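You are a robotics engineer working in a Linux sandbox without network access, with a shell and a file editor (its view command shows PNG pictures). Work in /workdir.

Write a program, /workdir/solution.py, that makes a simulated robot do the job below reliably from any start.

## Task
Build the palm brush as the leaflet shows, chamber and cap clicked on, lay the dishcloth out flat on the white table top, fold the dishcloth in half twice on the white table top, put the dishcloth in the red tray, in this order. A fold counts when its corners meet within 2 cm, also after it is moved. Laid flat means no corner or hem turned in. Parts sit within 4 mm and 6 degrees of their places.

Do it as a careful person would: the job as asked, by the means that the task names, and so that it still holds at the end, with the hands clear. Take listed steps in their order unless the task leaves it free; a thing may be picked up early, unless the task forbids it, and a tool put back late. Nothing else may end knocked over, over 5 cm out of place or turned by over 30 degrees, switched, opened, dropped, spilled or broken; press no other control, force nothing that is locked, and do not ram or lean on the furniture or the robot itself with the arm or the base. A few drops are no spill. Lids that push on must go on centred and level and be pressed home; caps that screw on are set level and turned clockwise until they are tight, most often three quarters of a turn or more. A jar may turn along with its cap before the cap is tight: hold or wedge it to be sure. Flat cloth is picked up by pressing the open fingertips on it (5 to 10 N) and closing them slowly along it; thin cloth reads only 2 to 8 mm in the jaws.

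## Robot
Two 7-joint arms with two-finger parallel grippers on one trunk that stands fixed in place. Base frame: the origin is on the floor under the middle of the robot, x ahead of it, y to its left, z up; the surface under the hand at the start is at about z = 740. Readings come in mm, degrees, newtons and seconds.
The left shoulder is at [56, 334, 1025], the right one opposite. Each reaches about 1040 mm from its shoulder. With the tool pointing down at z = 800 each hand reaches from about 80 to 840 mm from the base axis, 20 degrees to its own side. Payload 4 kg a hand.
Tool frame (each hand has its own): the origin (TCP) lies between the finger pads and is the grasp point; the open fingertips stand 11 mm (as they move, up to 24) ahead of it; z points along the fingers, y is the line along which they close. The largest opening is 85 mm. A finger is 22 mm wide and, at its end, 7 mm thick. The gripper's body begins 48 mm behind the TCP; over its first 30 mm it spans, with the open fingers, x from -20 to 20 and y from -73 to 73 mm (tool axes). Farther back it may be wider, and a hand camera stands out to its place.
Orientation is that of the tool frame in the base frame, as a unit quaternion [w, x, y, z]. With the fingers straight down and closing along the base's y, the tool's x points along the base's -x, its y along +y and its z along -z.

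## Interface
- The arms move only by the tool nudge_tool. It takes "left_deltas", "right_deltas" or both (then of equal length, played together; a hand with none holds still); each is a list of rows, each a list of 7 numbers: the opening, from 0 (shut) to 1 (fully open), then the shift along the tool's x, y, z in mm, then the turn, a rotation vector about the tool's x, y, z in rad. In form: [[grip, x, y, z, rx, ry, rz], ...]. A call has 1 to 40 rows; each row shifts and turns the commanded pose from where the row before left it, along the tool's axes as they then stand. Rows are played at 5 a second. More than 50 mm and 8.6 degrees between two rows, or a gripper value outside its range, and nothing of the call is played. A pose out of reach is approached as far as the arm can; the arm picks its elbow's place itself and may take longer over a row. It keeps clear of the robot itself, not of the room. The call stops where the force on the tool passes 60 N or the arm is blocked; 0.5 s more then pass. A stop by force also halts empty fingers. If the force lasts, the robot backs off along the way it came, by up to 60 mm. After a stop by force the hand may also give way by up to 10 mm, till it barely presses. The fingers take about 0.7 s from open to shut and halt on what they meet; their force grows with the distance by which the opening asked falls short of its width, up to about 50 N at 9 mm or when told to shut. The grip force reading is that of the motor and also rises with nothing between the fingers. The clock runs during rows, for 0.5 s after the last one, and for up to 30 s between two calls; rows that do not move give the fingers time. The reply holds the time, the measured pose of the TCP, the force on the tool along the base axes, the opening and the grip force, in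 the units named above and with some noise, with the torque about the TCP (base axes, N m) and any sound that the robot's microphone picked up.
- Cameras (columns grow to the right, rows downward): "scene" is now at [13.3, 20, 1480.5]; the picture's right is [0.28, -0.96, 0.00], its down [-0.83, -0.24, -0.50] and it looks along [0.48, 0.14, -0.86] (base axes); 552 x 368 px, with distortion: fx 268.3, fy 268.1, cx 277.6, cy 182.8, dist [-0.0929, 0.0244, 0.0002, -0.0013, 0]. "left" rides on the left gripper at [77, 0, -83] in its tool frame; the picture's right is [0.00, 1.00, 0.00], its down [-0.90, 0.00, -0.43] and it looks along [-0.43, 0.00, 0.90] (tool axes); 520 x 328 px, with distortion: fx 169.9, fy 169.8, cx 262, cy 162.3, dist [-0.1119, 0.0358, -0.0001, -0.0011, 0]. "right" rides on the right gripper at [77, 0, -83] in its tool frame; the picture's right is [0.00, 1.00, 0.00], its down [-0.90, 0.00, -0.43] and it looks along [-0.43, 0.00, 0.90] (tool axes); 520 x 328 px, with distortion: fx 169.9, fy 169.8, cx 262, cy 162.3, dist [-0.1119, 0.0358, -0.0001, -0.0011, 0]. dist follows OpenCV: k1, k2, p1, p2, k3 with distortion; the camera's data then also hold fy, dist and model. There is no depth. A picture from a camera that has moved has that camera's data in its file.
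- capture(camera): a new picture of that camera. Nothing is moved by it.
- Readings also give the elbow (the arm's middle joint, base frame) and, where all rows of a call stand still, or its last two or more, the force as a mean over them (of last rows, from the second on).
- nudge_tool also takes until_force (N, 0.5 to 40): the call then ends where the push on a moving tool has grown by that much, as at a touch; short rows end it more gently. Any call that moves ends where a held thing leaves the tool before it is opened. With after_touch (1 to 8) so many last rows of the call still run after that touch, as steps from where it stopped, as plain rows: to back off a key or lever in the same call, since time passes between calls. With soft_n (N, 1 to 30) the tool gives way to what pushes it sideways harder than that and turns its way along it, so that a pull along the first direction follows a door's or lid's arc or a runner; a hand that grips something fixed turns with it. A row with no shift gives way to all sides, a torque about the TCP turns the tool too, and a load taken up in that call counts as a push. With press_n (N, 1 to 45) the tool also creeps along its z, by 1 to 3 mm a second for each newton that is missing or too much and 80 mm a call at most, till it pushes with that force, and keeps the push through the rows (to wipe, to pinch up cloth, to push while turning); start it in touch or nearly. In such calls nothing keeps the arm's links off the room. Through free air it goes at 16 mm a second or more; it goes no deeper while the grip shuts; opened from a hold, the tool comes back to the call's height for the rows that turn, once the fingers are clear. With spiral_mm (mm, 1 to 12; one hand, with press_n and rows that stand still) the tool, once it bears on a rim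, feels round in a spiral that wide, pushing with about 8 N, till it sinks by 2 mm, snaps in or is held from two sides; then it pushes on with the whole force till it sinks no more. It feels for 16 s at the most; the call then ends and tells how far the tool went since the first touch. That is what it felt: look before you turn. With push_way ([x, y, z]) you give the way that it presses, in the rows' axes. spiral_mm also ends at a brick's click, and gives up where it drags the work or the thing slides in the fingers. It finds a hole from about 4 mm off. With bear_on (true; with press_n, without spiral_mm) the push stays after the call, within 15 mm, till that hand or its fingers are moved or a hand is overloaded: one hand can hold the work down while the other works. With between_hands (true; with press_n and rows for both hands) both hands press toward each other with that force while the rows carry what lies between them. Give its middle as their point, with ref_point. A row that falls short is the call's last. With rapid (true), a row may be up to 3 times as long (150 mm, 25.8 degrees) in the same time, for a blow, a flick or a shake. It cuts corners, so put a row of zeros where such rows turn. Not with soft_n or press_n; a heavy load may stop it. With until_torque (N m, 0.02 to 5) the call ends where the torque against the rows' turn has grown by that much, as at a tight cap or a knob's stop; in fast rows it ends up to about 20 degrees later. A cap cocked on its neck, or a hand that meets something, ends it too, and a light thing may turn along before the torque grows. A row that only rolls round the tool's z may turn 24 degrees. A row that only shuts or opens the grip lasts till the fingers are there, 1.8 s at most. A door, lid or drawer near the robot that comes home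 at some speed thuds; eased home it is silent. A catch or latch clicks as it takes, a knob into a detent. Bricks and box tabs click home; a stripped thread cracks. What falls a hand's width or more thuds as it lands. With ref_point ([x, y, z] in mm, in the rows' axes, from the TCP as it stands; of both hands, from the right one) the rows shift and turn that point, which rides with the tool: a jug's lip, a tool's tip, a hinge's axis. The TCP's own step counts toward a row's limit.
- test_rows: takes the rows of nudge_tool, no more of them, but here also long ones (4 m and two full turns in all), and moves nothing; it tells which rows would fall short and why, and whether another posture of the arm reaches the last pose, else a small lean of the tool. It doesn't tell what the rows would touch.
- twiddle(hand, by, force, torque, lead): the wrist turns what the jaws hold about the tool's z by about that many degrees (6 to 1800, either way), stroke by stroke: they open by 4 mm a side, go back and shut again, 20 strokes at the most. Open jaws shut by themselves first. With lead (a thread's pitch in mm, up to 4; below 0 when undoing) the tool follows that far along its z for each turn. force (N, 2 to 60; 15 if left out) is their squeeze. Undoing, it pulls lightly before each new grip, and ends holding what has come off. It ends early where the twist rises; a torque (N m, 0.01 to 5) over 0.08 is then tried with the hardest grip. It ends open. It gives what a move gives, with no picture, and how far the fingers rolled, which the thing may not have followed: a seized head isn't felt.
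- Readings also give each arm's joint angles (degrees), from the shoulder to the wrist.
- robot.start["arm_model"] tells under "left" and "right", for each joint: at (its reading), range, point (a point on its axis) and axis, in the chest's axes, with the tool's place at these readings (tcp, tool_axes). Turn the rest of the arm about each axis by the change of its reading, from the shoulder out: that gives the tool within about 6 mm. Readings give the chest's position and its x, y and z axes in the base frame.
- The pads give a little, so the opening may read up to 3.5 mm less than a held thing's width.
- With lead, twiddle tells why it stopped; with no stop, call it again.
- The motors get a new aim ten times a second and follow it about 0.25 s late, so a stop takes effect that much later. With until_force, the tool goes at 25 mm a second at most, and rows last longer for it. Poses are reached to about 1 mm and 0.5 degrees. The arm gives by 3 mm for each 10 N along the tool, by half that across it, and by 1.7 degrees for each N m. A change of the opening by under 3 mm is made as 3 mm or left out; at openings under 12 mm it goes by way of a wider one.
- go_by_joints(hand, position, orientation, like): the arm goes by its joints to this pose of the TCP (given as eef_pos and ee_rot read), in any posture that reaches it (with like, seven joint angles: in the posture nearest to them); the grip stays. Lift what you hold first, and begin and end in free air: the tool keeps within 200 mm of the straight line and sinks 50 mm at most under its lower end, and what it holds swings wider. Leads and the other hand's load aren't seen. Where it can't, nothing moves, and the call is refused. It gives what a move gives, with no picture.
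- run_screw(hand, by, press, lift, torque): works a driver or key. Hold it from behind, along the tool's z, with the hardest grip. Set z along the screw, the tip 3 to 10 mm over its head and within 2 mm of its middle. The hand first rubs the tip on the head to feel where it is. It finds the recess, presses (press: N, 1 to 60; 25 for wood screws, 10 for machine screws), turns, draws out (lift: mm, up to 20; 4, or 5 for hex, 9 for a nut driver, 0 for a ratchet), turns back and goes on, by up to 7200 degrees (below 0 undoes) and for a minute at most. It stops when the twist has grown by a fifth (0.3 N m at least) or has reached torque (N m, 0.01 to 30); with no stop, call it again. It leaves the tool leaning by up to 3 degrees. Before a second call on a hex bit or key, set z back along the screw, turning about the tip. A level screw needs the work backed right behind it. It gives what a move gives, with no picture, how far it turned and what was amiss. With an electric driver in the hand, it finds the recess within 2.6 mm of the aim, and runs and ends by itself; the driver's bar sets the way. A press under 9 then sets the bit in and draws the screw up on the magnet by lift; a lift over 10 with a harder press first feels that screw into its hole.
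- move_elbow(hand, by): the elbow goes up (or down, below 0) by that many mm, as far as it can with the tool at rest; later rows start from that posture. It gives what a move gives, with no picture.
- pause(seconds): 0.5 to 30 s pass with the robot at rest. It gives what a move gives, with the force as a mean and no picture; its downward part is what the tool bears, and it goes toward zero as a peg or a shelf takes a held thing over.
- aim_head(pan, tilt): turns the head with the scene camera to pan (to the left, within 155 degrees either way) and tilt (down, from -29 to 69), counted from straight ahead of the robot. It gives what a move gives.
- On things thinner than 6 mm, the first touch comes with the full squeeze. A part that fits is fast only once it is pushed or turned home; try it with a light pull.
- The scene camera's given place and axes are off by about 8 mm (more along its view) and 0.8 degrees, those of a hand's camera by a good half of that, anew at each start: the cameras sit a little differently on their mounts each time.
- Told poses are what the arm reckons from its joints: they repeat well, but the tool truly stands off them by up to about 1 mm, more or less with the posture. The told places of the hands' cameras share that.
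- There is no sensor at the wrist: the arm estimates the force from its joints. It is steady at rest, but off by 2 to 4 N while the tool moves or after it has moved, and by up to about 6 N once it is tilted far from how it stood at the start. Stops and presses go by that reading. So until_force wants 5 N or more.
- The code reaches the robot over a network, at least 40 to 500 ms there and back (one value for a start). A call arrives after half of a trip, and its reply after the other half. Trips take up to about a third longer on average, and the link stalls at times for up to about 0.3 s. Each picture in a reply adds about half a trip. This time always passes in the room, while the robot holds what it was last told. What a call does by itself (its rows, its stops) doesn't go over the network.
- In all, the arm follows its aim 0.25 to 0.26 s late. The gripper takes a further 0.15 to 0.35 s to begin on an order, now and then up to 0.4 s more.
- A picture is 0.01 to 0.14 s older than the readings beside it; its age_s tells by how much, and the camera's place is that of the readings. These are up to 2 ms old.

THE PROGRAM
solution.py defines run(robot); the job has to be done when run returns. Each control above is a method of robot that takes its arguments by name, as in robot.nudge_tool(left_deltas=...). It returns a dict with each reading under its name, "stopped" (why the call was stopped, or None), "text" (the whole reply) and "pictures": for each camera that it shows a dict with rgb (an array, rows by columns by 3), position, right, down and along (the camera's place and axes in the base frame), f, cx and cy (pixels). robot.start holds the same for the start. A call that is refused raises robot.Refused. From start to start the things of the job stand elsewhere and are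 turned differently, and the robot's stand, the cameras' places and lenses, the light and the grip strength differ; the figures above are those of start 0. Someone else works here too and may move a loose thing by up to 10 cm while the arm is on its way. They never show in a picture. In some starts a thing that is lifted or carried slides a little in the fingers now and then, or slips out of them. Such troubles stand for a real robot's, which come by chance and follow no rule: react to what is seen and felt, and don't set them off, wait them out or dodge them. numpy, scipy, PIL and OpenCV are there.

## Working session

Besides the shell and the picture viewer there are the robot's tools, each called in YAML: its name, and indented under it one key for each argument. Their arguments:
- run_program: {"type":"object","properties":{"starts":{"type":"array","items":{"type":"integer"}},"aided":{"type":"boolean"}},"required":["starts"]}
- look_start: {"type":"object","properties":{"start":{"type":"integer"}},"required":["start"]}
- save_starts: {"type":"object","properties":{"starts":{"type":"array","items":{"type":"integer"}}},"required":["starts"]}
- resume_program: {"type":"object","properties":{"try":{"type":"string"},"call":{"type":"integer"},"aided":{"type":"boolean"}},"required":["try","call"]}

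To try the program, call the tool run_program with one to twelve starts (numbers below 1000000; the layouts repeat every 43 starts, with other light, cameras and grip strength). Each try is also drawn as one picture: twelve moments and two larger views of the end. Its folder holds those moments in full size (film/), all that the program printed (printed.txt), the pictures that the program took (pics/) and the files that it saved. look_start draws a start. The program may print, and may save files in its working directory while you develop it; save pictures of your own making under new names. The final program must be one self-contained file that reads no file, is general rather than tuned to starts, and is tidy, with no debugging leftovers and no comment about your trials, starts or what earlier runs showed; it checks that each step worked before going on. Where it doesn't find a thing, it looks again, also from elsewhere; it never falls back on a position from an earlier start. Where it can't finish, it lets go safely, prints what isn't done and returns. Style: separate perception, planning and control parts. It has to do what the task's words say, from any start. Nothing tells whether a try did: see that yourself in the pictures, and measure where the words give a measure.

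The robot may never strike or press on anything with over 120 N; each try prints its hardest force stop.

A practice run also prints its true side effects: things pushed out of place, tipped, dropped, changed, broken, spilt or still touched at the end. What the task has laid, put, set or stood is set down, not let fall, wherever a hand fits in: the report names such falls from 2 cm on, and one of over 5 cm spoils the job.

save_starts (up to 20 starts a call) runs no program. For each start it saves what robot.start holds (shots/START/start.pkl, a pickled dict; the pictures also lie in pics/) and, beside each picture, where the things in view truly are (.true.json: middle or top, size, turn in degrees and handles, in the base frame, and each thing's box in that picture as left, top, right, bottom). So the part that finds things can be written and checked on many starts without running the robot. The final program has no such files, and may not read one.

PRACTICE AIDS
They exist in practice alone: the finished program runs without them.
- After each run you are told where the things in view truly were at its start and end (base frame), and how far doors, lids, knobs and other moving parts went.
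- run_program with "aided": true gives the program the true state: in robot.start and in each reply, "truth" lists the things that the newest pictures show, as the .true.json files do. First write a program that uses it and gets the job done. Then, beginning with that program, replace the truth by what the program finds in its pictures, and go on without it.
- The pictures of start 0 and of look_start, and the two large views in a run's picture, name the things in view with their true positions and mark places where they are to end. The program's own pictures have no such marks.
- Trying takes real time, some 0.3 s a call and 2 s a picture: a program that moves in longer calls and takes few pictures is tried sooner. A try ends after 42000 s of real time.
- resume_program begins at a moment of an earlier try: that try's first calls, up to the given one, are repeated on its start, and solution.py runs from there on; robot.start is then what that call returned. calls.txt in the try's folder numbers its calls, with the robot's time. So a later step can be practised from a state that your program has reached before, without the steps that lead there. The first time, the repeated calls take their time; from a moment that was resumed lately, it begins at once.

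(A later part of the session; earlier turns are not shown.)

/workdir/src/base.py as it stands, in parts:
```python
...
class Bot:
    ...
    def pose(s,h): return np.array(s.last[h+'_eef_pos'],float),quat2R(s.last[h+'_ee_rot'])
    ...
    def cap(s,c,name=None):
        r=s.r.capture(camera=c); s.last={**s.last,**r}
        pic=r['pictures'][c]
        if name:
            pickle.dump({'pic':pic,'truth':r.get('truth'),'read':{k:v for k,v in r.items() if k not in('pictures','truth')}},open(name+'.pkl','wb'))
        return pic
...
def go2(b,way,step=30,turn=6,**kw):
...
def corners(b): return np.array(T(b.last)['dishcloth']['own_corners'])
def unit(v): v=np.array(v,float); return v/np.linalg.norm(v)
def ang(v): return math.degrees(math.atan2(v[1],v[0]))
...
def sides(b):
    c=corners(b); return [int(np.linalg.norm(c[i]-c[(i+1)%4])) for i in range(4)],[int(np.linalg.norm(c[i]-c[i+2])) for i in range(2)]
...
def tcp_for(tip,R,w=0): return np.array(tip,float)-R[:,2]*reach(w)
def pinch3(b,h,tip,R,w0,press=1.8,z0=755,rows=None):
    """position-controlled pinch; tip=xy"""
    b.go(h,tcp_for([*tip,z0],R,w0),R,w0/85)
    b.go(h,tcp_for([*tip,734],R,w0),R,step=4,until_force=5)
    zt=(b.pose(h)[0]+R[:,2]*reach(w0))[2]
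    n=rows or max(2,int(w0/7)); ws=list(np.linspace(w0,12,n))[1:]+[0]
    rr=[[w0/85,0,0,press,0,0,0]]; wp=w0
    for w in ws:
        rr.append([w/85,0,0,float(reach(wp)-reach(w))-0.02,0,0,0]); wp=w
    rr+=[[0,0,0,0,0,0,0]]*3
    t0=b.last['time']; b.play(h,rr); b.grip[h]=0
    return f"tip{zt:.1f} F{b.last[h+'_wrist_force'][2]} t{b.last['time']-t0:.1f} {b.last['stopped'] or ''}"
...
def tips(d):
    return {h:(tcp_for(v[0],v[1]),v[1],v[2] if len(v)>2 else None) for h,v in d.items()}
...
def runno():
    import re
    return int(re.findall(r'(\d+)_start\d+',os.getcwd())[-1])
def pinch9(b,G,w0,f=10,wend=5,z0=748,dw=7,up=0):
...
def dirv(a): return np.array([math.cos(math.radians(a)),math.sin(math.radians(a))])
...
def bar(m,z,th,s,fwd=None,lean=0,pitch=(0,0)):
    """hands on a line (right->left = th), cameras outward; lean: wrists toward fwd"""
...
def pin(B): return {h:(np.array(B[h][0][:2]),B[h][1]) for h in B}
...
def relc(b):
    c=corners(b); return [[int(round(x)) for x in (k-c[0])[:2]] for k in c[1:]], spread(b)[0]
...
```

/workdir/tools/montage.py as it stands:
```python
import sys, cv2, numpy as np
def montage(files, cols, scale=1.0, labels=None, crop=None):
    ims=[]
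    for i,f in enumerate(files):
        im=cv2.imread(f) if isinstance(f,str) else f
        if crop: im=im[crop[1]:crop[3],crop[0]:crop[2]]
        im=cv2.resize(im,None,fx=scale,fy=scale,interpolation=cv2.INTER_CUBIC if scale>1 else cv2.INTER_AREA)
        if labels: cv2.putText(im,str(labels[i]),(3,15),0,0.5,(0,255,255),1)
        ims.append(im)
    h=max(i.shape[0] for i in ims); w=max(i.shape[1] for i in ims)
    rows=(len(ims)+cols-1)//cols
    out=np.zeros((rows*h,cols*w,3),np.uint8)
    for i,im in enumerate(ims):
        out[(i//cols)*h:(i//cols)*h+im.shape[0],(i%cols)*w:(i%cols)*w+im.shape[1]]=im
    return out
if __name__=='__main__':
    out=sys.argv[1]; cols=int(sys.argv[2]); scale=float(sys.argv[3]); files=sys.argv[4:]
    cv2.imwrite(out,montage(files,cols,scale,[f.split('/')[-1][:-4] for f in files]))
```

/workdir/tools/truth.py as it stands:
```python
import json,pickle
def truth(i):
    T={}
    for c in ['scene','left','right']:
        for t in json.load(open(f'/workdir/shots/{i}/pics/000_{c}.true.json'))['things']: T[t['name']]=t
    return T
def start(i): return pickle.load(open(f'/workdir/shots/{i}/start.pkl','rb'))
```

resume_program:
  try: "049_start40"
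  call: 66
  aided: true

```text
start 40: the program ran to its end; ended at 169 s after 23 calls; force stops 0; side effects: none; picture: runs/051_start40/film.png
truly, at the start (base frame, mm): drip dish middle [612.0, 316.0, 756.0], turned -161.0 degrees; drain grid middle [578.0, 12.0, 748.0], turned -63.0 degrees; bristle head middle [674.0, 144.0, 758.0], turned -109.0 degrees; soap chamber middle [594.0, 148.0, 759.0], turned -110.0 degrees; push cap middle [485.0, 209.0, 750.0], turned -12.0 degrees; dishcloth middle [545.0, -224.0, 758.0], its own corners [[465.0, -197.0, 742.0], [527.0, -297.0, 741.0], [671.0, -293.0, 744.0], [565.0, -74.0, 741.0]], 40% lying open; white table top top [610.0, 150.0, 740.0], turned 90.0 degrees; set tray top [363.0, 21.0, 744.0], turned -106.0 degrees; sandal soap middle [455.0, 315.0, 749.0], turned -81.0 degrees; rose soap middle [370.0, 315.0, 749.0], turned -95.0 degrees; sampler box right back ear middle [511.0, 414.0, 741.0], turned to 0.0 degrees (shut 90.0, open 0.0); sampler box right side middle [422.0, 414.0, 741.0], turned to -0.0 degrees (shut 90.0, open 0.0); sampler box right lid wing middle [598.0, 425.0, 741.0], turned to 0.0 degrees (shut 90.0, open 0.0); sampler box right front ear middle [332.0, 414.0, 741.0], turned to -0.0 degrees (shut 90.0, open 0.0); red tray middle [363.0, 21.0, 754.0], turned -106.0 degrees; sampler box back wall middle [512.0, 520.0, 741.0], turned to -0.0 degrees (shut 90.0, open 0.0)
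truly, at the end (base frame, mm): drip dish middle [612.0, 316.0, 756.0], turned -161.0 degrees; drain grid middle [578.0, 12.0, 748.0], turned -63.0 degrees; bristle head middle [674.0, 144.0, 758.0], turned -109.0 degrees; dishcloth middle [421.0, -253.0, 744.0], its own corners [[351.0, -324.0, 741.0], [345.0, -319.0, 742.0], [347.0, -324.0, 746.0], [367.0, -328.0, 744.0]], 27% lying open; red tray middle [363.0, 21.0, 754.0], turned -106.0 degrees; sweeper cover middle [580.0, -680.0, 757.0], turned -90.0 degrees
truly, parts that move: sampler box right back ear turns from 90 (shut) to 0 (open) degrees: 0 at the start, 0 to 0 on the way, 0 at the end; sampler box right side turns from 90 (shut) to 0 (open) degrees: -0 at the start, -0 to -0 on the way, -0 at the end; sampler box right lid wing turns from 90 (shut) to 0 (open) degrees: 0 at the start, 0 to 0 on the way, 0 at the end; sampler box right front ear turns from 90 (shut) to 0 (open) degrees: -0 at the start, -0 to -0 on the way, -0 at the end; sampler box back wall turns from 90 (shut) to 0 (open) degrees: -0 at the start, -0 to -0 on the way, -0 at the end
[[343.0, -172.0, 746.0], [343.0, -321.0, 745.0], [491.0, -320.0, 748.0], [489.0, -174.0, 758.0]] 762.0 ([[-7, 4], [-8, -1], [15, -4]], np.float64(23.0))
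10 745.4 ([[-6, 5], [-5, 0], [16, -4]], np.float64(24.0)) ([[-6, 4], [-5, 0], [16, -4]], np.float64(23.0)) 754.0 495.0 [741. 742. 746. 744.]
24 744.8 ([[-6, 5], [-4, 0], [16, -3]], np.float64(23.0)) ([[-6, 4], [-5, -1], [16, -4]], np.float64(23.0)) 755.0 495.0 [741. 742. 746. 744.]
38 744.4 ([[-6, 4], [-5, -1], [16, -4]], np.float64(23.0)) ([[-7, 5], [-5, 0], [15, -4]], np.float64(24.0)) 755.0 495.0 [741. 742. 746. 744.]
52 744.5 ([[-6, 4], [-5, 0], [15, -4]], np.float64(23.0)) ([[-6, 5], [-4, 0], [16, -4]], np.float64(24.0)) 755.0 495.0 [741. 742. 746. 744.]
70 744.5 ([[-6, 4], [-5, -1], [15, -4]], np.float64(22.0)) ([[-6, 5], [-4, 0], [16, -4]], np.float64(24.0)) 755.0 495.0 [741. 742. 746. 744.]
```

```bash
cd /workdir
cat runs/035_start40/printed.txt | cut -c1-220; cat src/exp28.py; ls runs/035_start40/pics runs/035_start40/film; cat runs/028_start40/printed.txt | cut -c1-200 | tail -8
```

```text
{'right': 'tip741.5 w9.2 > w8.8 f6.1 (w12.4 f1.4) > w3.6 f44.6', 'left': 'tip743.3 w8.0 > w3.2 f35.1'}
pinched 123.0 [[476, -106, 742], [495, -390, 741], [503, -389, 745], [482, -112, 741]] [284, 9, 277, 8] 763.0 0.44
up 126.0 [[527, -191, 795], [524, -281, 792], [535, -289, 804], [534, -193, 811]] [90, 18, 96, 17] 907.0 0.15
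  ! 128.8 ['left hand out of reach, approached as far as the arm can: row 5 (row 5: joint 4 at its end (1 is at the shoulder); short by 11.0 mm and 0.0 degrees)']
shift 128.8 [[531, -282, 798], [522, -361, 793], [533, -374, 804], [537, -282, 814]] [79, 20, 92, 17] 909.0 0.14
laid 133.2 [[528, -247, 741], [513, -295, 741], [516, -292, 746], [532, -226, 748]] [50, 6, 67, 22] 778.0 0.27
open 135.7 [[528, -243, 741], [513, -295, 741], [516, -293, 746], [530, -222, 749]] [54, 6, 72, 22] 776.0 0.29
out 138.0 [[528, -243, 741], [513, -295, 741], [516, -293, 746], [531, -222, 749]] [54, 6, 72, 22] 775.0 0.29
(np.float64(76.0), np.float64(75.0))
def run(robot):
    b=Bot(robot); b.cap('scene'); H=('left','right')
    c=corners(b)[:,:2]; A=c[0]; B=c[1]; v=unit(A-B); u=np.array([v[1],-v[0]]); M=(A+B)/2; S=M-u*141
    G={'right':grasp_yaw(M,u,-90,36,50,2),'left':pitched(S+u*12,down(ang(u)),-u,10)}
    go2(b,tips({'left':([360,-100,880],G['left'][1],50/85)}),turn=8)
    go2(b,tips({'right':([*G['right'][0],800],G['right'][1],50/85)}),turn=8)
    go2(b,tips({'left':([*G['left'][0],800],G['left'][1],50/85)}),turn=8); b.cap('left')
    print(pinch7(b,G,50,12,9)); show(b,'pinched'); b.cap('left'); b.cap('right')
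    P={h:tipof(b,h)[:2] for h in H}
    def W(t,z,lean=0): return tips({h:([*(P[h]+v*t),z],rot(U3(-u),lean)@G[h][1]) for h in H})
    go2(b,W(0,890),step=20); show(b,'up'); b.cap('scene'); b.cap('right')
    go2(b,W(-120,890),step=20); show(b,'shift')
    go2(b,[W(-80,870),W(50,775,15),W(75,751,25)],step=15); show(b,'laid'); b.cap('scene')
    go2(b,{h:(None,None,26/85) for h in H}); show(b,'open')
    go2(b,[W(90,770,25),W(90,810,10)],step=10); show(b,'out'); print(spread(b))
    go2(b,{'left':([400,100,950],down(0),None)})
    go2(b,tips({'right':([*(M-u*70-v*10),850],down(-90),.6)})); b.cap('scene'); b.cap('right')
runs/035_start40/film:
00_96s.png
01_98s.png
02_104s.png
03_112s.png
04_119s.png
05_126s.png
06_126s.png
07_133s.png
08_133s.png
09_141s.png
10_143s.png
11_143s.png

runs/035_start40/pics:
068_scene.json
068_scene.png
073_left.json
073_left.png
082_left.json
082_left.png
083_right.json
083_right.png
086_scene.json
086_scene.png
087_right.json
087_right.png
091_scene.json
091_scene.png
097_scene.json
097_scene.png
098_right.json
098_right.png
{'left': 'tip743.1 w10.0 > w3.6 f17.9 (w6.8 f0.7) > w3.2 f42.6', 'right': 'tip742.8 w8.0 > w2.4 f36.6'}
pinched 119.7 [[350, -120, 741], [379, -391, 740], [366, -392, 741], [344, -134, 751]] [272, 13, 259, 18] 759.0 0.49
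mid 124.3 [[350, -110, 741], [362, -253, 818], [347, -253, 822], [343, -123, 751]] [162, 15, 148, 17] 841.0 0.3
end 128.5 [[350, -109, 741], [362, -149, 754], [347, -152, 756], [343, -123, 751]] [43, 15, 29, 18] 775.0 0.26
open 130.4 [[365, -105, 741], [380, -137, 769], [359, -151, 770], [357, -117, 751]] [45, 25, 39, 17] 770.0 0.26
out 133.3 [[365, -105, 741], [379, -134, 771], [350, -133, 776], [357, -117, 750]] [44, 29, 31, 17] 776.0 0.26
up 142.9 [[365, -105, 741], [379, -134, 771], [350, -133, 776], [357, -117, 750]] [44, 29, 31, 17] 776.0 0.26
(np.float64(47.0), np.float64(32.0))
```

```bash
cd /workdir && cat >> src/base.py <<'E'
def clamp(b,B,w0,dz=0):
    """close in free air, fingertips staying where they are"""
    ws=list(np.arange(w0-8,10,-8))+[0]
    go2(b,[{h:(tcp_for(np.array(B[h][0])+[0,0,0 if w else dz],B[h][1],w),B[h][1],w/85) for h in B} for w in ws]+[{h:(None,None,0) for h in B}]*3)
    return {h:(b.last[h+'_grip_width'],b.last[h+'_grasp_force']) for h in B}
def fold2w(b,up=20,w2=40,deep=0,lay='far',ins=12,dx=0,f=10,w1=40,both=True):
    b.cap('scene')
    c=corners(b)[:,:2]; e=unit(c[0]+c[3]-c[1]-c[2]); n=np.array([-e[1],e[0]]); th=ang(n); s=147-12-ins; m=c.mean(0)+n*(ins+s/2)+e*dx; pt=(4,0)
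    G=pin(bar(m,0,th,s,pitch=pt)); print(up,w2,deep,lay,ins,dx,f)
    go2(b,tips(bar(m,790,th,s,pitch=pt)))
    sh=lambda r:{h:v[v.index(' w'):] for h,v in r.items()}
    r=pinch9(b,{'left':G['left']},w1,f); go2(b,{'left':(b.pose('left')[0]+[0,0,up],None,None)},step=10)
    r|=pinch9(b,{'right':G['right']},w2,f)
    print(sh(r),sides(b)[0])
    if deep:
        go2(b,tips(bar(m,752+deep,th,s,pitch=pt)),step=12)
        for h in ('right','left') if both else ('right',):
            B={h:bar(m,752,th,s,pitch=pt)[h]}
            go2(b,{h:(None,None,40/85)}); 
            if h=='right': b.cap('right')
            go2(b,{h:(tcp_for(B[h][0],B[h][1],40),B[h][1],None)},step=12); print(clamp(b,B,40),sides(b)[0])
    b.cap('right')
    go2(b,tips(bar(m,895,th,s,pitch=pt)),step=20); b.cap('right'); print('hang',corners(b)[:,2],np.round(corners(b)[:,0]-m[0]))
    zt=885-deep*.8
    if lay=='far':
        f=dirv(0); S=np.array([480.-deep,m[1]])
        go2(b,tips(bar(S-f*190,zt,90,s,pitch=pt)),step=25)
        go2(b,[tips(bar(S-f*t,z,90,s,f,l,pt)) for t,z,l in((150,zt-27,0),(25,774,8),(0,751,12))],step=15)
        go2(b,{h:(None,None,30/85) for h in H})
        go2(b,[tips(bar(S+f*t,z,90,s,f,l,pt)) for t,z,l in((25+deep,770,12),(25+deep,800,5),(-50,830,0))],step=12)
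    else:
        f=dirv(180); S=np.array([570.,m[1]+20])
        go2(b,tips(bar(S-f*180,zt,90,s,f,40,pt)),step=25)
        go2(b,[tips(bar(S-f*t,z,90,s,f,l,pt)) for t,z,l in((140,zt-27,45),(25,774,48),(0,755,48))],step=15); print('laid',relc(b))
        go2(b,{h:(None,None,20/85) for h in H})
        go2(b,[tips(bar(S+f*t,z,90,s,f,l,pt)) for t,z,l in((22+deep,772,45),(22+deep,800,30),(-70,830,20))],step=12)
    print('fold2',relc(b))
    b.cap('right')
E
cat > src/exp39.py <<'E'
def run(robot):
    b=Bot(robot); k=runno()-52
    fold2w(b,**[dict(lay='near'),dict(deep=24),dict(up=35,w2=44)][k])
E
cat src/base.py src/exp39.py > solution.py
```

```text
(no output)
```

resume_program:
  try: "042_start40"
  call: 47
  aided: true

```text
start 40: the program ran to its end; ended at 143 s after 19 calls; force stops 0; side effects: none; picture: runs/052_start40/film.png
truly, at the start (base frame, mm): drip dish middle [612.0, 316.0, 756.0], turned -161.0 degrees; drain grid middle [578.0, 12.0, 748.0], turned -63.0 degrees; bristle head middle [674.0, 144.0, 758.0], turned -109.0 degrees; soap chamber middle [594.0, 148.0, 759.0], turned -110.0 degrees; push cap middle [485.0, 209.0, 750.0], turned -12.0 degrees; dishcloth middle [545.0, -224.0, 758.0], its own corners [[465.0, -197.0, 742.0], [527.0, -297.0, 741.0], [671.0, -293.0, 744.0], [565.0, -74.0, 741.0]], 40% lying open; white table top top [610.0, 150.0, 740.0], turned 90.0 degrees; set tray top [363.0, 21.0, 744.0], turned -106.0 degrees; sandal soap middle [455.0, 315.0, 749.0], turned -81.0 degrees; rose soap middle [370.0, 315.0, 749.0], turned -95.0 degrees; sampler box right back ear middle [511.0, 414.0, 741.0], turned to 0.0 degrees (shut 90.0, open 0.0); sampler box right side middle [422.0,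 414.0, 741.0], turned to -0.0 degrees (shut 90.0, open 0.0); sampler box right lid wing middle [598.0, 425.0, 741.0], turned to 0.0 degrees (shut 90.0, open 0.0); sampler box right front ear middle [332.0, 414.0, 741.0], turned to -0.0 degrees (shut 90.0, open 0.0); red tray middle [363.0, 21.0, 754.0], turned -106.0 degrees; sampler box back wall middle [512.0, 520.0, 741.0], turned to -0.0 degrees (shut 90.0, open 0.0)
truly, at the end (base frame, mm): drip dish middle [612.0, 316.0, 756.0], turned -161.0 degrees; drain grid middle [578.0, 12.0, 748.0], turned -63.0 degrees; soap chamber middle [594.0, 148.0, 759.0], turned -110.0 degrees; push cap middle [485.0, 209.0, 750.0], turned -12.0 degrees; dishcloth middle [630.0, -228.0, 744.0], its own corners [[704.0, -296.0, 745.0], [703.0, -292.0, 743.0], [694.0, -300.0, 741.0], [700.0, -299.0, 745.0]], 26% lying open; set tray top [363.0, 21.0, 744.0], turned -106.0 degrees; brush leaflet middle [852.0, 65.0, 873.0], turned -88.0 degrees; red tray middle [363.0, 21.0, 754.0], turned -106.0 degrees; sweeper cover middle [580.0, -680.0, 757.0], turned -90.0 degrees; dust pan middle [705.0, -680.0, 756.0], turned -90.0 degrees; dust pan middle [775.0, -680.0, 756.0], turned -90.0 degrees
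truly, parts that move: sampler box right back ear turns from 90 (shut) to 0 (open) degrees: 0 at the start, 0 to 0 on the way, 0 at the end; sampler box right side turns from 90 (shut) to 0 (open) degrees: -0 at the start, -0 to -0 on the way, -0 at the end; sampler box right lid wing turns from 90 (shut) to 0 (open) degrees: 0 at the start, 0 to 0 on the way, 0 at the end; sampler box right front ear turns from 90 (shut) to 0 (open) degrees: -0 at the start, -0 to -0 on the way, -0 at the end; sampler box back wall turns from 90 (shut) to 0 (open) degrees: -0 at the start, -0 to -0 on the way, -0 at the end
20 40 0 near 12 0 10
{'left': ' w5.3 f3.7 > w2.7 f45.0', 'right': ' w6.0 f8.2 > w6.0 f8.2 >> w4.4 f44.7'} [265, 5, 266, 2]
hang [755. 754. 759. 761.] [19.  6.  6. 18.]
laid ([[-1, 4], [-10, -4], [-5, -3]], np.float64(12.0))
fold2 ([[-1, 4], [-10, -4], [-4, -3]], np.float64(12.0))
```

resume_program:
  try: "042_start40"
  call: 47
  aided: true

```text
start 40: the program ran to its end; ended at 172 s after 27 calls; force stops 0; side effects: none; picture: runs/053_start40/film.png
truly, at the start (base frame, mm): drip dish middle [612.0, 316.0, 756.0], turned -161.0 degrees; drain grid middle [578.0, 12.0, 748.0], turned -63.0 degrees; bristle head middle [674.0, 144.0, 758.0], turned -109.0 degrees; soap chamber middle [594.0, 148.0, 759.0], turned -110.0 degrees; push cap middle [485.0, 209.0, 750.0], turned -12.0 degrees; dishcloth middle [545.0, -224.0, 758.0], its own corners [[465.0, -197.0, 742.0], [527.0, -297.0, 741.0], [671.0, -293.0, 744.0], [565.0, -74.0, 741.0]], 40% lying open; white table top top [610.0, 150.0, 740.0], turned 90.0 degrees; set tray top [363.0, 21.0, 744.0], turned -106.0 degrees; sandal soap middle [455.0, 315.0, 749.0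], turned -81.0 degrees; rose soap middle [370.0, 315.0, 749.0], turned -95.0 degrees; sampler box right back ear middle [511.0, 414.0, 741.0], turned to 0.0 degrees (shut 90.0, open 0.0); sampler box right side middle [422.0, 414.0, 741.0], turned to -0.0 degrees (shut 90.0, open 0.0); sampler box right lid wing middle [598.0, 425.0, 741.0], turned to 0.0 degrees (shut 90.0, open 0.0); sampler box right front ear middle [332.0, 414.0, 741.0], turned to -0.0 degrees (shut 90.0, open 0.0); red tray middle [363.0, 21.0, 754.0], turned -106.0 degrees; sampler box back wall middle [512.0, 520.0, 741.0], turned to -0.0 degrees (shut 90.0, open 0.0)
truly, at the end (base frame, mm): drip dish middle [612.0, 316.0, 756.0], turned -161.0 degrees; drain grid middle [578.0, 12.0, 748.0], turned -63.0 degrees; bristle head middle [674.0, 144.0, 758.0], turned -109.0 degrees; soap chamber middle [594.0, 148.0, 759.0], turned -110.0 degrees; dishcloth middle [416.0, -243.0, 744.0], its own corners [[339.0, -307.0, 742.0], [336.0, -303.0, 746.0], [338.0, -307.0, 751.0], [354.0, -312.0, 748.0]], 26% lying open; white table top top [610.0, 150.0, 740.0], turned 90.0 degrees; red tray middle [363.0, 21.0, 754.0], turned -106.0 degrees; sweeper cover middle [580.0, -680.0, 757.0], turned -90.0 degrees
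truly, parts that move: sampler box right back ear turns from 90 (shut) to 0 (open) degrees: 0 at the start, 0 to 0 on the way, 0 at the end; sampler box right side turns from 90 (shut) to 0 (open) degrees: -0 at the start, -0 to -0 on the way, -0 at the end; sampler box right lid wing turns from 90 (shut) to 0 (open) degrees: 0 at the start, 0 to 0 on the way, 0 at the end; sampler box right front ear turns from 90 (shut) to 0 (open) degrees: -0 at the start, -0 to -0 on the way, -0 at the end; sampler box back wall turns from 90 (shut) to 0 (open) degrees: -0 at the start, -0 to -0 on the way, -0 at the end
20 40 24 far 12 0 10
{'left': ' w5.3 f1.4 > w3.2 f44.5', 'right': ' w6.5 f10.2 > w6.5 f10.1 >> w5.3 f33.9'} [266, 6, 267, 2]
{'right': (4.8, 44.7)} [229, 6, 230, 2]
{'left': (3.2, 45.0)} [231, 4, 231, 3]
hang [771. 771. 775. 777.] [16. -2. -6. 15.]
fold2 ([[-3, 4], [-1, 0], [15, -5]], np.float64(20.0))
```

resume_program:
  try: "042_start40"
  call: 47
  aided: true

```text
start 40: the program ran to its end; ended at 142 s after 19 calls; force stops 0; side effects: none; picture: runs/054_start40/film.png
truly, at the start (base frame, mm): drip dish middle [612.0, 316.0, 756.0], turned -161.0 degrees; drain grid middle [578.0, 12.0, 748.0], turned -63.0 degrees; bristle head middle [674.0, 144.0, 758.0], turned -109.0 degrees; soap chamber middle [594.0, 148.0, 759.0], turned -110.0 degrees; push cap middle [485.0, 209.0, 750.0], turned -12.0 degrees; dishcloth middle [545.0, -224.0, 758.0], its own corners [[465.0, -197.0, 742.0], [527.0, -297.0, 741.0], [671.0, -293.0, 744.0], [565.0, -74.0, 741.0]], 40% lying open; white table top top [610.0, 150.0, 740.0], turned 90.0 degrees; set tray top [363.0, 21.0, 744.0], turned -106.0 degrees; sandal soap middle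 [455.0, 315.0, 749.0], turned -81.0 degrees; rose soap middle [370.0, 315.0, 749.0], turned -95.0 degrees; sampler box right back ear middle [511.0, 414.0, 741.0], turned to 0.0 degrees (shut 90.0, open 0.0); sampler box right side middle [422.0, 414.0, 741.0], turned to -0.0 degrees (shut 90.0, open 0.0); sampler box right lid wing middle [598.0, 425.0, 741.0], turned to 0.0 degrees (shut 90.0, open 0.0); sampler box right front ear middle [332.0, 414.0, 741.0], turned to -0.0 degrees (shut 90.0, open 0.0); red tray middle [363.0, 21.0, 754.0], turned -106.0 degrees; sampler box back wall middle [512.0, 520.0, 741.0], turned to -0.0 degrees (shut 90.0, open 0.0)
truly, at the end (base frame, mm): drip dish middle [612.0, 316.0, 756.0], turned -161.0 degrees; drain grid middle [578.0, 12.0, 748.0], turned -63.0 degrees; bristle head middle [674.0, 144.0, 758.0], turned -109.0 degrees; push cap middle [485.0, 209.0, 750.0], turned -12.0 degrees; dishcloth middle [425.0, -249.0, 745.0], its own corners [[352.0, -316.0, 741.0], [346.0, -313.0, 741.0], [346.0, -317.0, 742.0], [391.0, -332.0, 750.0]], 28% lying open; red tray middle [363.0, 21.0, 754.0], turned -106.0 degrees; sweeper cover middle [580.0, -680.0, 757.0], turned -90.0 degrees
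truly, parts that move: sampler box right back ear turns from 90 (shut) to 0 (open) degrees: 0 at the start, 0 to 0 on the way, 0 at the end; sampler box right side turns from 90 (shut) to 0 (open) degrees: -0 at the start, -0 to -0 on the way, -0 at the end; sampler box right lid wing turns from 90 (shut) to 0 (open) degrees: 0 at the start, 0 to 0 on the way, 0 at the end; sampler box right front ear turns from 90 (shut) to 0 (open) degrees: -0 at the start, -0 to -0 on the way, -0 at the end; sampler box back wall turns from 90 (shut) to 0 (open) degrees: -0 at the start, -0 to -0 on the way, -0 at the end
35 44 0 far 12 0 10
{'left': ' w5.3 f3.7 > w2.7 f45.0', 'right': ' w6.8 f7.7 > w5.6 f4.0 >> w3.6 f27.8'} [259, 5, 249, 12]
hang [757. 754. 759. 780.] [23.  4. -5. 31.]
fold2 ([[-6, 3], [-6, -1], [39, -16]], np.float64(50.0))
```

```bash
cd /workdir
cat >> src/base.py <<'E'
def fold2g(b,up=20,wa=70,wb=36,f=6,zc=748,ins=12,dx=0,w1=40,dw=7):
    b.cap('scene')
    c=corners(b)[:,:2]; e=unit(c[0]+c[3]-c[1]-c[2]); n=np.array([-e[1],e[0]]); th=ang(n); s=147-12-ins; m=c.mean(0)+n*(ins+s/2)+e*dx; pt=(4,0)
    G=pin(bar(m,0,th,s,pitch=pt)); print(up,wa,wb,f,zc,ins,dx)
    go2(b,tips(bar(m,790,th,s,pitch=pt)))
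    r=pinch9(b,{'left':G['left']},w1,10); go2(b,{'left':(b.pose('left')[0]+[0,0,up],None,None)},step=10)
    h='right'; P,R=G[h]
    go2(b,{h:(None,None,wa/85)}); go2(b,{h:(tcp_for([*P,748],R,wa),R,None)})
    ws=[wa]*4+list(np.arange(wa-dw,wb+3.1,-dw))+[wb]
    b.last=b.r.nudge_tool(right_deltas=[[float(w)/85,0,0,0,0,0,0] for w in ws],press_n=f); b.grip[h]=wb/85; print('gathered',sides(b)[0]); b.cap('right')
    go2(b,{h:(tcp_for([*P,zc],R,wb),R,None)}); print('lifted',sides(b)[0])
    print(clamp(b,{h:([*P,zc],R)},wb),sides(b)[0]); b.cap('right')
    go2(b,tips(bar(m,895,th,s,pitch=pt)),step=20); b.cap('right'); print('hang',corners(b)[:,2],np.round(corners(b)[:,0]-m[0]))
    zt=880; f=dirv(180); S=np.array([570.,m[1]+20])
    go2(b,tips(bar(S-f*180,zt,90,s,f,40,pt)),step=25)
    go2(b,[tips(bar(S-f*t,z,90,s,f,l,pt)) for t,z,l in((140,zt-27,45),(25,774,48),(0,755,48))],step=15)
    go2(b,{h:(None,None,20/85) for h in H})
    go2(b,[tips(bar(S+f*t,z,90,s,f,l,pt)) for t,z,l in((30,775,45),(30,800,30),(-70,830,20))],step=12)
    print('fold2',relc(b))
    b.cap('right')
E
cat > src/exp39.py <<'E'
def run(robot):
    b=Bot(robot); k=runno()-55
    fold2g(b,**[dict(),dict(up=25,wa=60,wb=24,zc=747),dict(wa=80,wb=30,zc=750,ins=16,f=8)][k])
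E
cat src/base.py src/exp39.py > solution.py
```

```text
(no output)
```

resume_program:
  try: "042_start40"
  call: 47
  aided: true

```text
start 40: the program ran to its end; ended at 155 s after 20 calls; force stops 0; side effects: none; picture: runs/055_start40/film.png
truly, at the start (base frame, mm): drip dish middle [612.0, 316.0, 756.0], turned -161.0 degrees; drain grid middle [578.0, 12.0, 748.0], turned -63.0 degrees; bristle head middle [674.0, 144.0, 758.0], turned -109.0 degrees; soap chamber middle [594.0, 148.0, 759.0], turned -110.0 degrees; push cap middle [485.0, 209.0, 750.0], turned -12.0 degrees; dishcloth middle [545.0, -224.0, 758.0], its own corners [[465.0, -197.0, 742.0], [527.0, -297.0, 741.0], [671.0, -293.0, 744.0], [565.0, -74.0, 741.0]], 40% lying open; white table top top [610.0, 150.0, 740.0], turned 90.0 degrees; set tray top [363.0, 21.0, 744.0], turned -106.0 degrees; sandal soap middle [455.0, 315.0, 749.0], turned -81.0 degrees; rose soap middle [370.0, 315.0, 749.0], turned -95.0 degrees; sampler box right back ear middle [511.0, 414.0, 741.0], turned to 0.0 degrees (shut 90.0, open 0.0); sampler box right side middle [422.0, 414.0, 741.0], turned to -0.0 degrees (shut 90.0, open 0.0); sampler box right lid wing middle [598.0, 425.0, 741.0], turned to 0.0 degrees (shut 90.0, open 0.0); sampler box right front ear middle [332.0, 414.0, 741.0], turned to -0.0 degrees (shut 90.0, open 0.0); red tray middle [363.0, 21.0, 754.0], turned -106.0 degrees; sampler box back wall middle [512.0, 520.0, 741.0], turned to -0.0 degrees (shut 90.0, open 0.0)
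truly, at the end (base frame, mm): drip dish middle [612.0, 316.0, 756.0], turned -161.0 degrees; drain grid middle [578.0, 12.0, 748.0], turned -63.0 degrees; soap chamber middle [594.0, 148.0, 759.0], turned -110.0 degrees; push cap middle [485.0, 209.0, 750.0], turned -12.0 degrees; dishcloth middle [623.0, -234.0, 744.0], its own corners [[693.0, -309.0, 746.0], [691.0, -299.0, 742.0], [683.0, -308.0, 741.0], [682.0, -314.0, 743.0]], 27% lying open; set tray top [363.0, 21.0, 744.0], turned -106.0 degrees; brush leaflet middle [852.0, 65.0, 873.0], turned -88.0 degrees; red tray middle [363.0, 21.0, 754.0], turned -106.0 degrees; sweeper cover middle [580.0, -680.0, 757.0], turned -90.0 degrees; dust pan middle [705.0, -680.0, 756.0], turned -90.0 degrees; dust pan middle [775.0, -680.0, 756.0], turned -90.0 degrees
truly, parts that move: sampler box right back ear turns from 90 (shut) to 0 (open) degrees: 0 at the start, 0 to 0 on the way, 0 at the end; sampler box right side turns from 90 (shut) to 0 (open) degrees: -0 at the start, -0 to -0 on the way, -0 at the end; sampler box right lid wing turns from 90 (shut) to 0 (open) degrees: 0 at the start, 0 to 0 on the way, 0 at the end; sampler box right front ear turns from 90 (shut) to 0 (open) degrees: -0 at the start, -0 to -0 on the way, -0 at the end; sampler box back wall turns from 90 (shut) to 0 (open) degrees: -0 at the start, -0 to -0 on the way, -0 at the end
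20 70 36 6 748 12 0
gathered [251, 6, 252, 3]
lifted [255, 6, 257, 3]
{'right': (4.4, 13.4)} [234, 5, 229, 6]
hang [771. 770. 776. 781.] [22. -5. -7. 19.]
fold2 ([[-2, 10], [-10, 1], [-11, -5]], np.float64(18.0))
```

resume_program:
  try: "042_start40"
  call: 47
  aided: true

```text
start 40: the program ran to its end; ended at 144 s after 20 calls; force stops 0; side effects: none; picture: runs/056_start40/film.png
truly, at the start (base frame, mm): drip dish middle [612.0, 316.0, 756.0], turned -161.0 degrees; drain grid middle [578.0, 12.0, 748.0], turned -63.0 degrees; bristle head middle [674.0, 144.0, 758.0], turned -109.0 degrees; soap chamber middle [594.0, 148.0, 759.0], turned -110.0 degrees; push cap middle [485.0, 209.0, 750.0], turned -12.0 degrees; dishcloth middle [545.0, -224.0, 758.0], its own corners [[465.0, -197.0, 742.0], [527.0, -297.0, 741.0], [671.0, -293.0, 744.0], [565.0, -74.0, 741.0]], 40% lying open; white table top top [610.0, 150.0, 740.0], turned 90.0 degrees; set tray top [363.0, 21.0, 744.0], turned -106.0 degrees; sandal soap middle [455.0, 315.0, 749.0], turned -81.0 degrees; rose soap middle [370.0, 315.0, 749.0], turned -95.0 degrees; sampler box right back ear middle [511.0, 414.0, 741.0], turned to 0.0 degrees (shut 90.0, open 0.0); sampler box right side middle [422.0, 414.0, 741.0], turned to -0.0 degrees (shut 90.0, open 0.0); sampler box right lid wing middle [598.0, 425.0, 741.0], turned to 0.0 degrees (shut 90.0, open 0.0); sampler box right front ear middle [332.0, 414.0, 741.0], turned to -0.0 degrees (shut 90.0, open 0.0); red tray middle [363.0, 21.0, 754.0], turned -106.0 degrees; sampler box back wall middle [512.0, 520.0, 741.0], turned to -0.0 degrees (shut 90.0, open 0.0)
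truly, at the end (base frame, mm): drip dish middle [612.0, 316.0, 756.0], turned -161.0 degrees; drain grid middle [578.0, 12.0, 748.0], turned -63.0 degrees; soap chamber middle [594.0, 148.0, 759.0], turned -110.0 degrees; push cap middle [485.0, 209.0, 750.0], turned -12.0 degrees; dishcloth middle [625.0, -234.0, 744.0], its own corners [[705.0, -300.0, 744.0], [684.0, -309.0, 742.0], [679.0, -314.0, 741.0], [685.0, -310.0, 743.0]], 28% lying open; set tray top [363.0, 21.0, 744.0], turned -106.0 degrees; brush leaflet middle [852.0, 65.0, 873.0], turned -88.0 degrees; red tray middle [363.0, 21.0, 754.0], turned -106.0 degrees; sweeper cover middle [580.0, -680.0, 757.0], turned -90.0 degrees; dust pan middle [705.0, -680.0, 756.0], turned -90.0 degrees; dust pan middle [775.0, -680.0, 756.0], turned -90.0 degrees
truly, parts that move: sampler box right back ear turns from 90 (shut) to 0 (open) degrees: 0 at the start, 0 to 0 on the way, 0 at the end; sampler box right side turns from 90 (shut) to 0 (open) degrees: -0 at the start, -0 to -0 on the way, -0 at the end; sampler box right lid wing turns from 90 (shut) to 0 (open) degrees: 0 at the start, 0 to 0 on the way, 0 at the end; sampler box right front ear turns from 90 (shut) to 0 (open) degrees: -0 at the start, -0 to -0 on the way, -0 at the end; sampler box back wall turns from 90 (shut) to 0 (open) degrees: -0 at the start, -0 to -0 on the way, -0 at the end
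25 60 24 6 747 12 0
gathered [253, 6, 252, 5]
lifted [254, 6, 253, 5]
{'right': (4.4, 14.0)} [241, 5, 232, 10]
hang [759. 776. 778. 779.] [29. 12. 13. 26.]
fold2 ([[-21, -9], [-26, -14], [-20, -10]], np.float64(30.0))
```

resume_program:
  try: "042_start40"
  call: 47
  aided: true

```text
start 40: the program ran to its end; ended at 140 s after 20 calls; force stops 0; side effects: none; picture: runs/057_start40/film.png
truly, at the start (base frame, mm): drip dish middle [612.0, 316.0, 756.0], turned -161.0 degrees; drain grid middle [578.0, 12.0, 748.0], turned -63.0 degrees; bristle head middle [674.0, 144.0, 758.0], turned -109.0 degrees; soap chamber middle [594.0, 148.0, 759.0], turned -110.0 degrees; push cap middle [485.0, 209.0, 750.0], turned -12.0 degrees; dishcloth middle [545.0, -224.0, 758.0], its own corners [[465.0, -197.0, 742.0], [527.0, -297.0, 741.0], [671.0, -293.0, 744.0], [565.0, -74.0, 741.0]], 40% lying open; white table top top [610.0, 150.0, 740.0], turned 90.0 degrees; set tray top [363.0, 21.0, 744.0], turned -106.0 degrees; sandal soap middle [455.0, 315.0, 749.0], turned -81.0 degrees; rose soap middle [370.0, 315.0, 749.0], turned -95.0 degrees; sampler box right back ear middle [511.0, 414.0, 741.0], turned to 0.0 degrees (shut 90.0, open 0.0); sampler box right side middle [422.0, 414.0, 741.0], turned to -0.0 degrees (shut 90.0, open 0.0); sampler box right lid wing middle [598.0, 425.0, 741.0], turned to 0.0 degrees (shut 90.0, open 0.0); sampler box right front ear middle [332.0, 414.0, 741.0], turned to -0.0 degrees (shut 90.0, open 0.0); red tray middle [363.0, 21.0, 754.0], turned -106.0 degrees; sampler box back wall middle [512.0, 520.0, 741.0], turned to -0.0 degrees (shut 90.0, open 0.0)
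truly, at the end (base frame, mm): drip dish middle [612.0, 316.0, 756.0], turned -161.0 degrees; drain grid middle [578.0, 12.0, 748.0], turned -63.0 degrees; soap chamber middle [594.0, 148.0, 759.0], turned -110.0 degrees; push cap middle [485.0, 209.0, 750.0], turned -12.0 degrees; dishcloth middle [624.0, -231.0, 744.0], its own corners [[693.0, -306.0, 745.0], [693.0, -296.0, 743.0], [687.0, -304.0, 741.0], [687.0, -309.0, 745.0]], 27% lying open; set tray top [363.0, 21.0, 744.0], turned -106.0 degrees; brush leaflet middle [852.0, 65.0, 873.0], turned -88.0 degrees; red tray middle [363.0, 21.0, 754.0], turned -106.0 degrees; sweeper cover middle [580.0, -680.0, 757.0], turned -90.0 degrees; dust pan middle [705.0, -680.0, 756.0], turned -90.0 degrees; dust pan middle [775.0, -680.0, 756.0], turned -90.0 degrees
truly, parts that move: sampler box right back ear turns from 90 (shut) to 0 (open) degrees: 0 at the start, 0 to 0 on the way, 0 at the end; sampler box right side turns from 90 (shut) to 0 (open) degrees: -0 at the start, -0 to -0 on the way, -0 at the end; sampler box right lid wing turns from 90 (shut) to 0 (open) degrees: 0 at the start, 0 to 0 on the way, 0 at the end; sampler box right front ear turns from 90 (shut) to 0 (open) degrees: -0 at the start, -0 to -0 on the way, -0 at the end; sampler box back wall turns from 90 (shut) to 0 (open) degrees: -0 at the start, -0 to -0 on the way, -0 at the end
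20 80 30 8 750 16 0
gathered [232, 6, 232, 5]
  ! 120.6 ['stopped in row 1 (right hand): the held thing left the tool; the commanded pose is now the measured one']
lifted [238, 6, 238, 5]
{'right': (4.4, 44.6)} [233, 5, 232, 4]
hang [771. 768. 772. 778.] [24.  6.  5. 21.]
fold2 ([[0, 10], [-6, 2], [-6, -3]], np.float64(14.0))
```

```bash
cd /workdir
ls runs | grep 017; ls runs/017_start2/pics; cat src/exp13.py; python - <<'E'
import sys; sys.path.insert(0,'tools')
from truth import *
import numpy as np
for i in range(0,43,3):
    t=truth(i)['dishcloth']; c=np.array(t['own_corners']); m=np.array(t['centre'])
    print(i,m[:2],(c-[m[0],m[1],740]).astype(int).tolist(),t['top_z'],t['lies_open'])
E
```

```text
017_start0
017_start1
017_start10
017_start11
017_start12
017_start2
017_start21
017_start3
000_left.json
000_left.png
000_right.json
000_right.png
000_scene.json
000_scene.png
002_right.json
002_right.png
016_right.json
016_right.png
V=[('press',28,44,0,('n',8,[38,32,26,20,14,4.5])),
   ('hard',28,44,0,('pos',3.5,[24,4.5])),
   ('roll',28,44,2.5,('pos',2,[24,4.5])),
   ('both',48,40,0,('n',8,[34,28,22,16,12,4.5]))]
def run(robot):
    b=Bot(robot); n=startno(); h='right'
    name,a,w0,roll,mode=V[n%4]
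    t=T(robot.start)['dishcloth']; m=np.array(t['centre'][:2]); c0=np.array(t['own_corners'])
    for k in (2,3):
        c=c0[:,:2] if k==2 else corners(b)[:,:2]
        d=unit(c[k]-m); P=c[k]-d*(a-w0/2); R=rolled(lean_for(h,P,d),d,roll)
        b.go(h,tcp_for([*P,850],R,w0),R,w0/85); b.cap(h,f'c{k}')
        s=pinch4(b,h,P,R,w0,mode)
        b.go(h,tcp_for([*P,800],R),R)
        print(name,k,c0[k],s,rel(b,h,k,d))
        b.go(h,tcp_for([*P,744],R),R); b.go(h,None,None,35/85); b.go(h,tcp_for([*P,860],R),R)
0 [ 612. -258.] [[-36, 20, 1], [-23, -68, 1], [109, -80, 1], [30, 140, 1]] 801.0 0.34
3 [ 531. -276.] [[-36, 20, 1], [-66, -51, 5], [67, -77, 1], [73, 109, 2]] 793.0 0.28
6 [ 645. -237.] [[-46, 38, 1], [-35, -61, 1], [87, -73, 1], [15, 123, 1]] 800.0 0.33
9 [ 647. -297.] [[-41, 17, 1], [-30, -78, 1], [145, -59, 2], [34, 142, 1]] 797.0 0.39
12 [ 574. -253.] [[-27, 16, 1], [-39, -63, 1], [97, -74, 1], [71, 111, 4]] 797.0 0.27
15 [ 552. -240.] [[-38, 23, 1], [-27, -66, 1], [82, -67, 1], [65, 130, 1]] 796.0 0.32
18 [ 598. -283.] [[-46, 31, 1], [-27, -66, 1], [73, -76, 1], [29, 140, 1]] 803.0 0.36
21 [ 581. -275.] [[-29, 29, 1], [-48, -54, 1], [79, -88, 1], [96, 114, 1]] 797.0 0.35
24 [ 623. -292.] [[-35, 44, 1], [-48, -57, 1], [52, -45, 1], [-1, 101, 3]] 790.0 0.29
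27 [ 572. -280.] [[-44, 59, 1], [-45, -53, 1], [45, -65, 1], [23, 110, 1]] 795.0 0.29
30 [ 541. -291.] [[-25, 24, 1], [-35, -59, 2], [77, -72, 1], [80, 116, 1]] 799.0 0.29
33 [ 626. -252.] [[-32, 28, 1], [-46, -58, 1], [69, -79, 1], [92, 110, 1]] 798.0 0.32
36 [ 583. -299.] [[-52, 53, 1], [-42, -52, 1], [82, -72, 1], [99, 121, 1]] 800.0 0.39
39 [ 573. -197.] [[-48, 45, 1], [-50, -61, 3], [69, -81, 1], [84, 110, 1]] 797.0 0.32
42 [ 559. -301.] [[-36, 5, 3], [-29, -72, 1], [128, -86, 1], [48, 141, 1]] 793.0 0.4
```

```bash
cd /workdir && python - <<'E'
import sys; sys.path.insert(0,'tools')
from truth import *
import numpy as np, cv2
out=[]
for i in range(0,43,2)[:20]:
    s=start(i); p=s['pictures']['scene']; t=truth(i)['dishcloth']; m=np.array(t['centre'])
    N=380; xs=m[0]+(N/2-np.arange(N))*0.9; ys=m[1]+(N/2-np.arange(N))*0.9
    X,Y=np.meshgrid(xs,ys,indexing='ij'); P=np.stack([X,Y,np.full_like(X,745)],-1)-p['position']
    u=P@p['right']/(P@p['along']); v=P@p['down']/(P@p['along']); r2=u*u+v*v; k=p['dist']; g=1+k[0]*r2+k[1]*r2*r2
    im=cv2.remap(np.array(p['rgb']),(u*g*p['f']+p['cx']).astype('f4'),(v*g*p['f']+p['cy']).astype('f4'),cv2.INTER_CUBIC)[:,:,::-1].copy()
    for j,c in enumerate(t['own_corners']):
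        q=(int(N/2-(c[1]-m[1])/.9),int(N/2-(c[0]-m[0])/.9)); cv2.circle(im,q,3,(0,0,255),-1); cv2.putText(im,str(j),q,0,.6,(0,255,255),2)
    cv2.putText(im,str(i),(5,20),0,.7,(0,0,255),2); out.append(im)
cv2.imwrite('v/a.png',np.vstack([np.hstack(out[i:i+5]) for i in range(0,20,5)]))
E
python tools/montage.py v/b.png 4 0.95 runs/017_start*/pics/002_right.png
```

```text
(no output)
```

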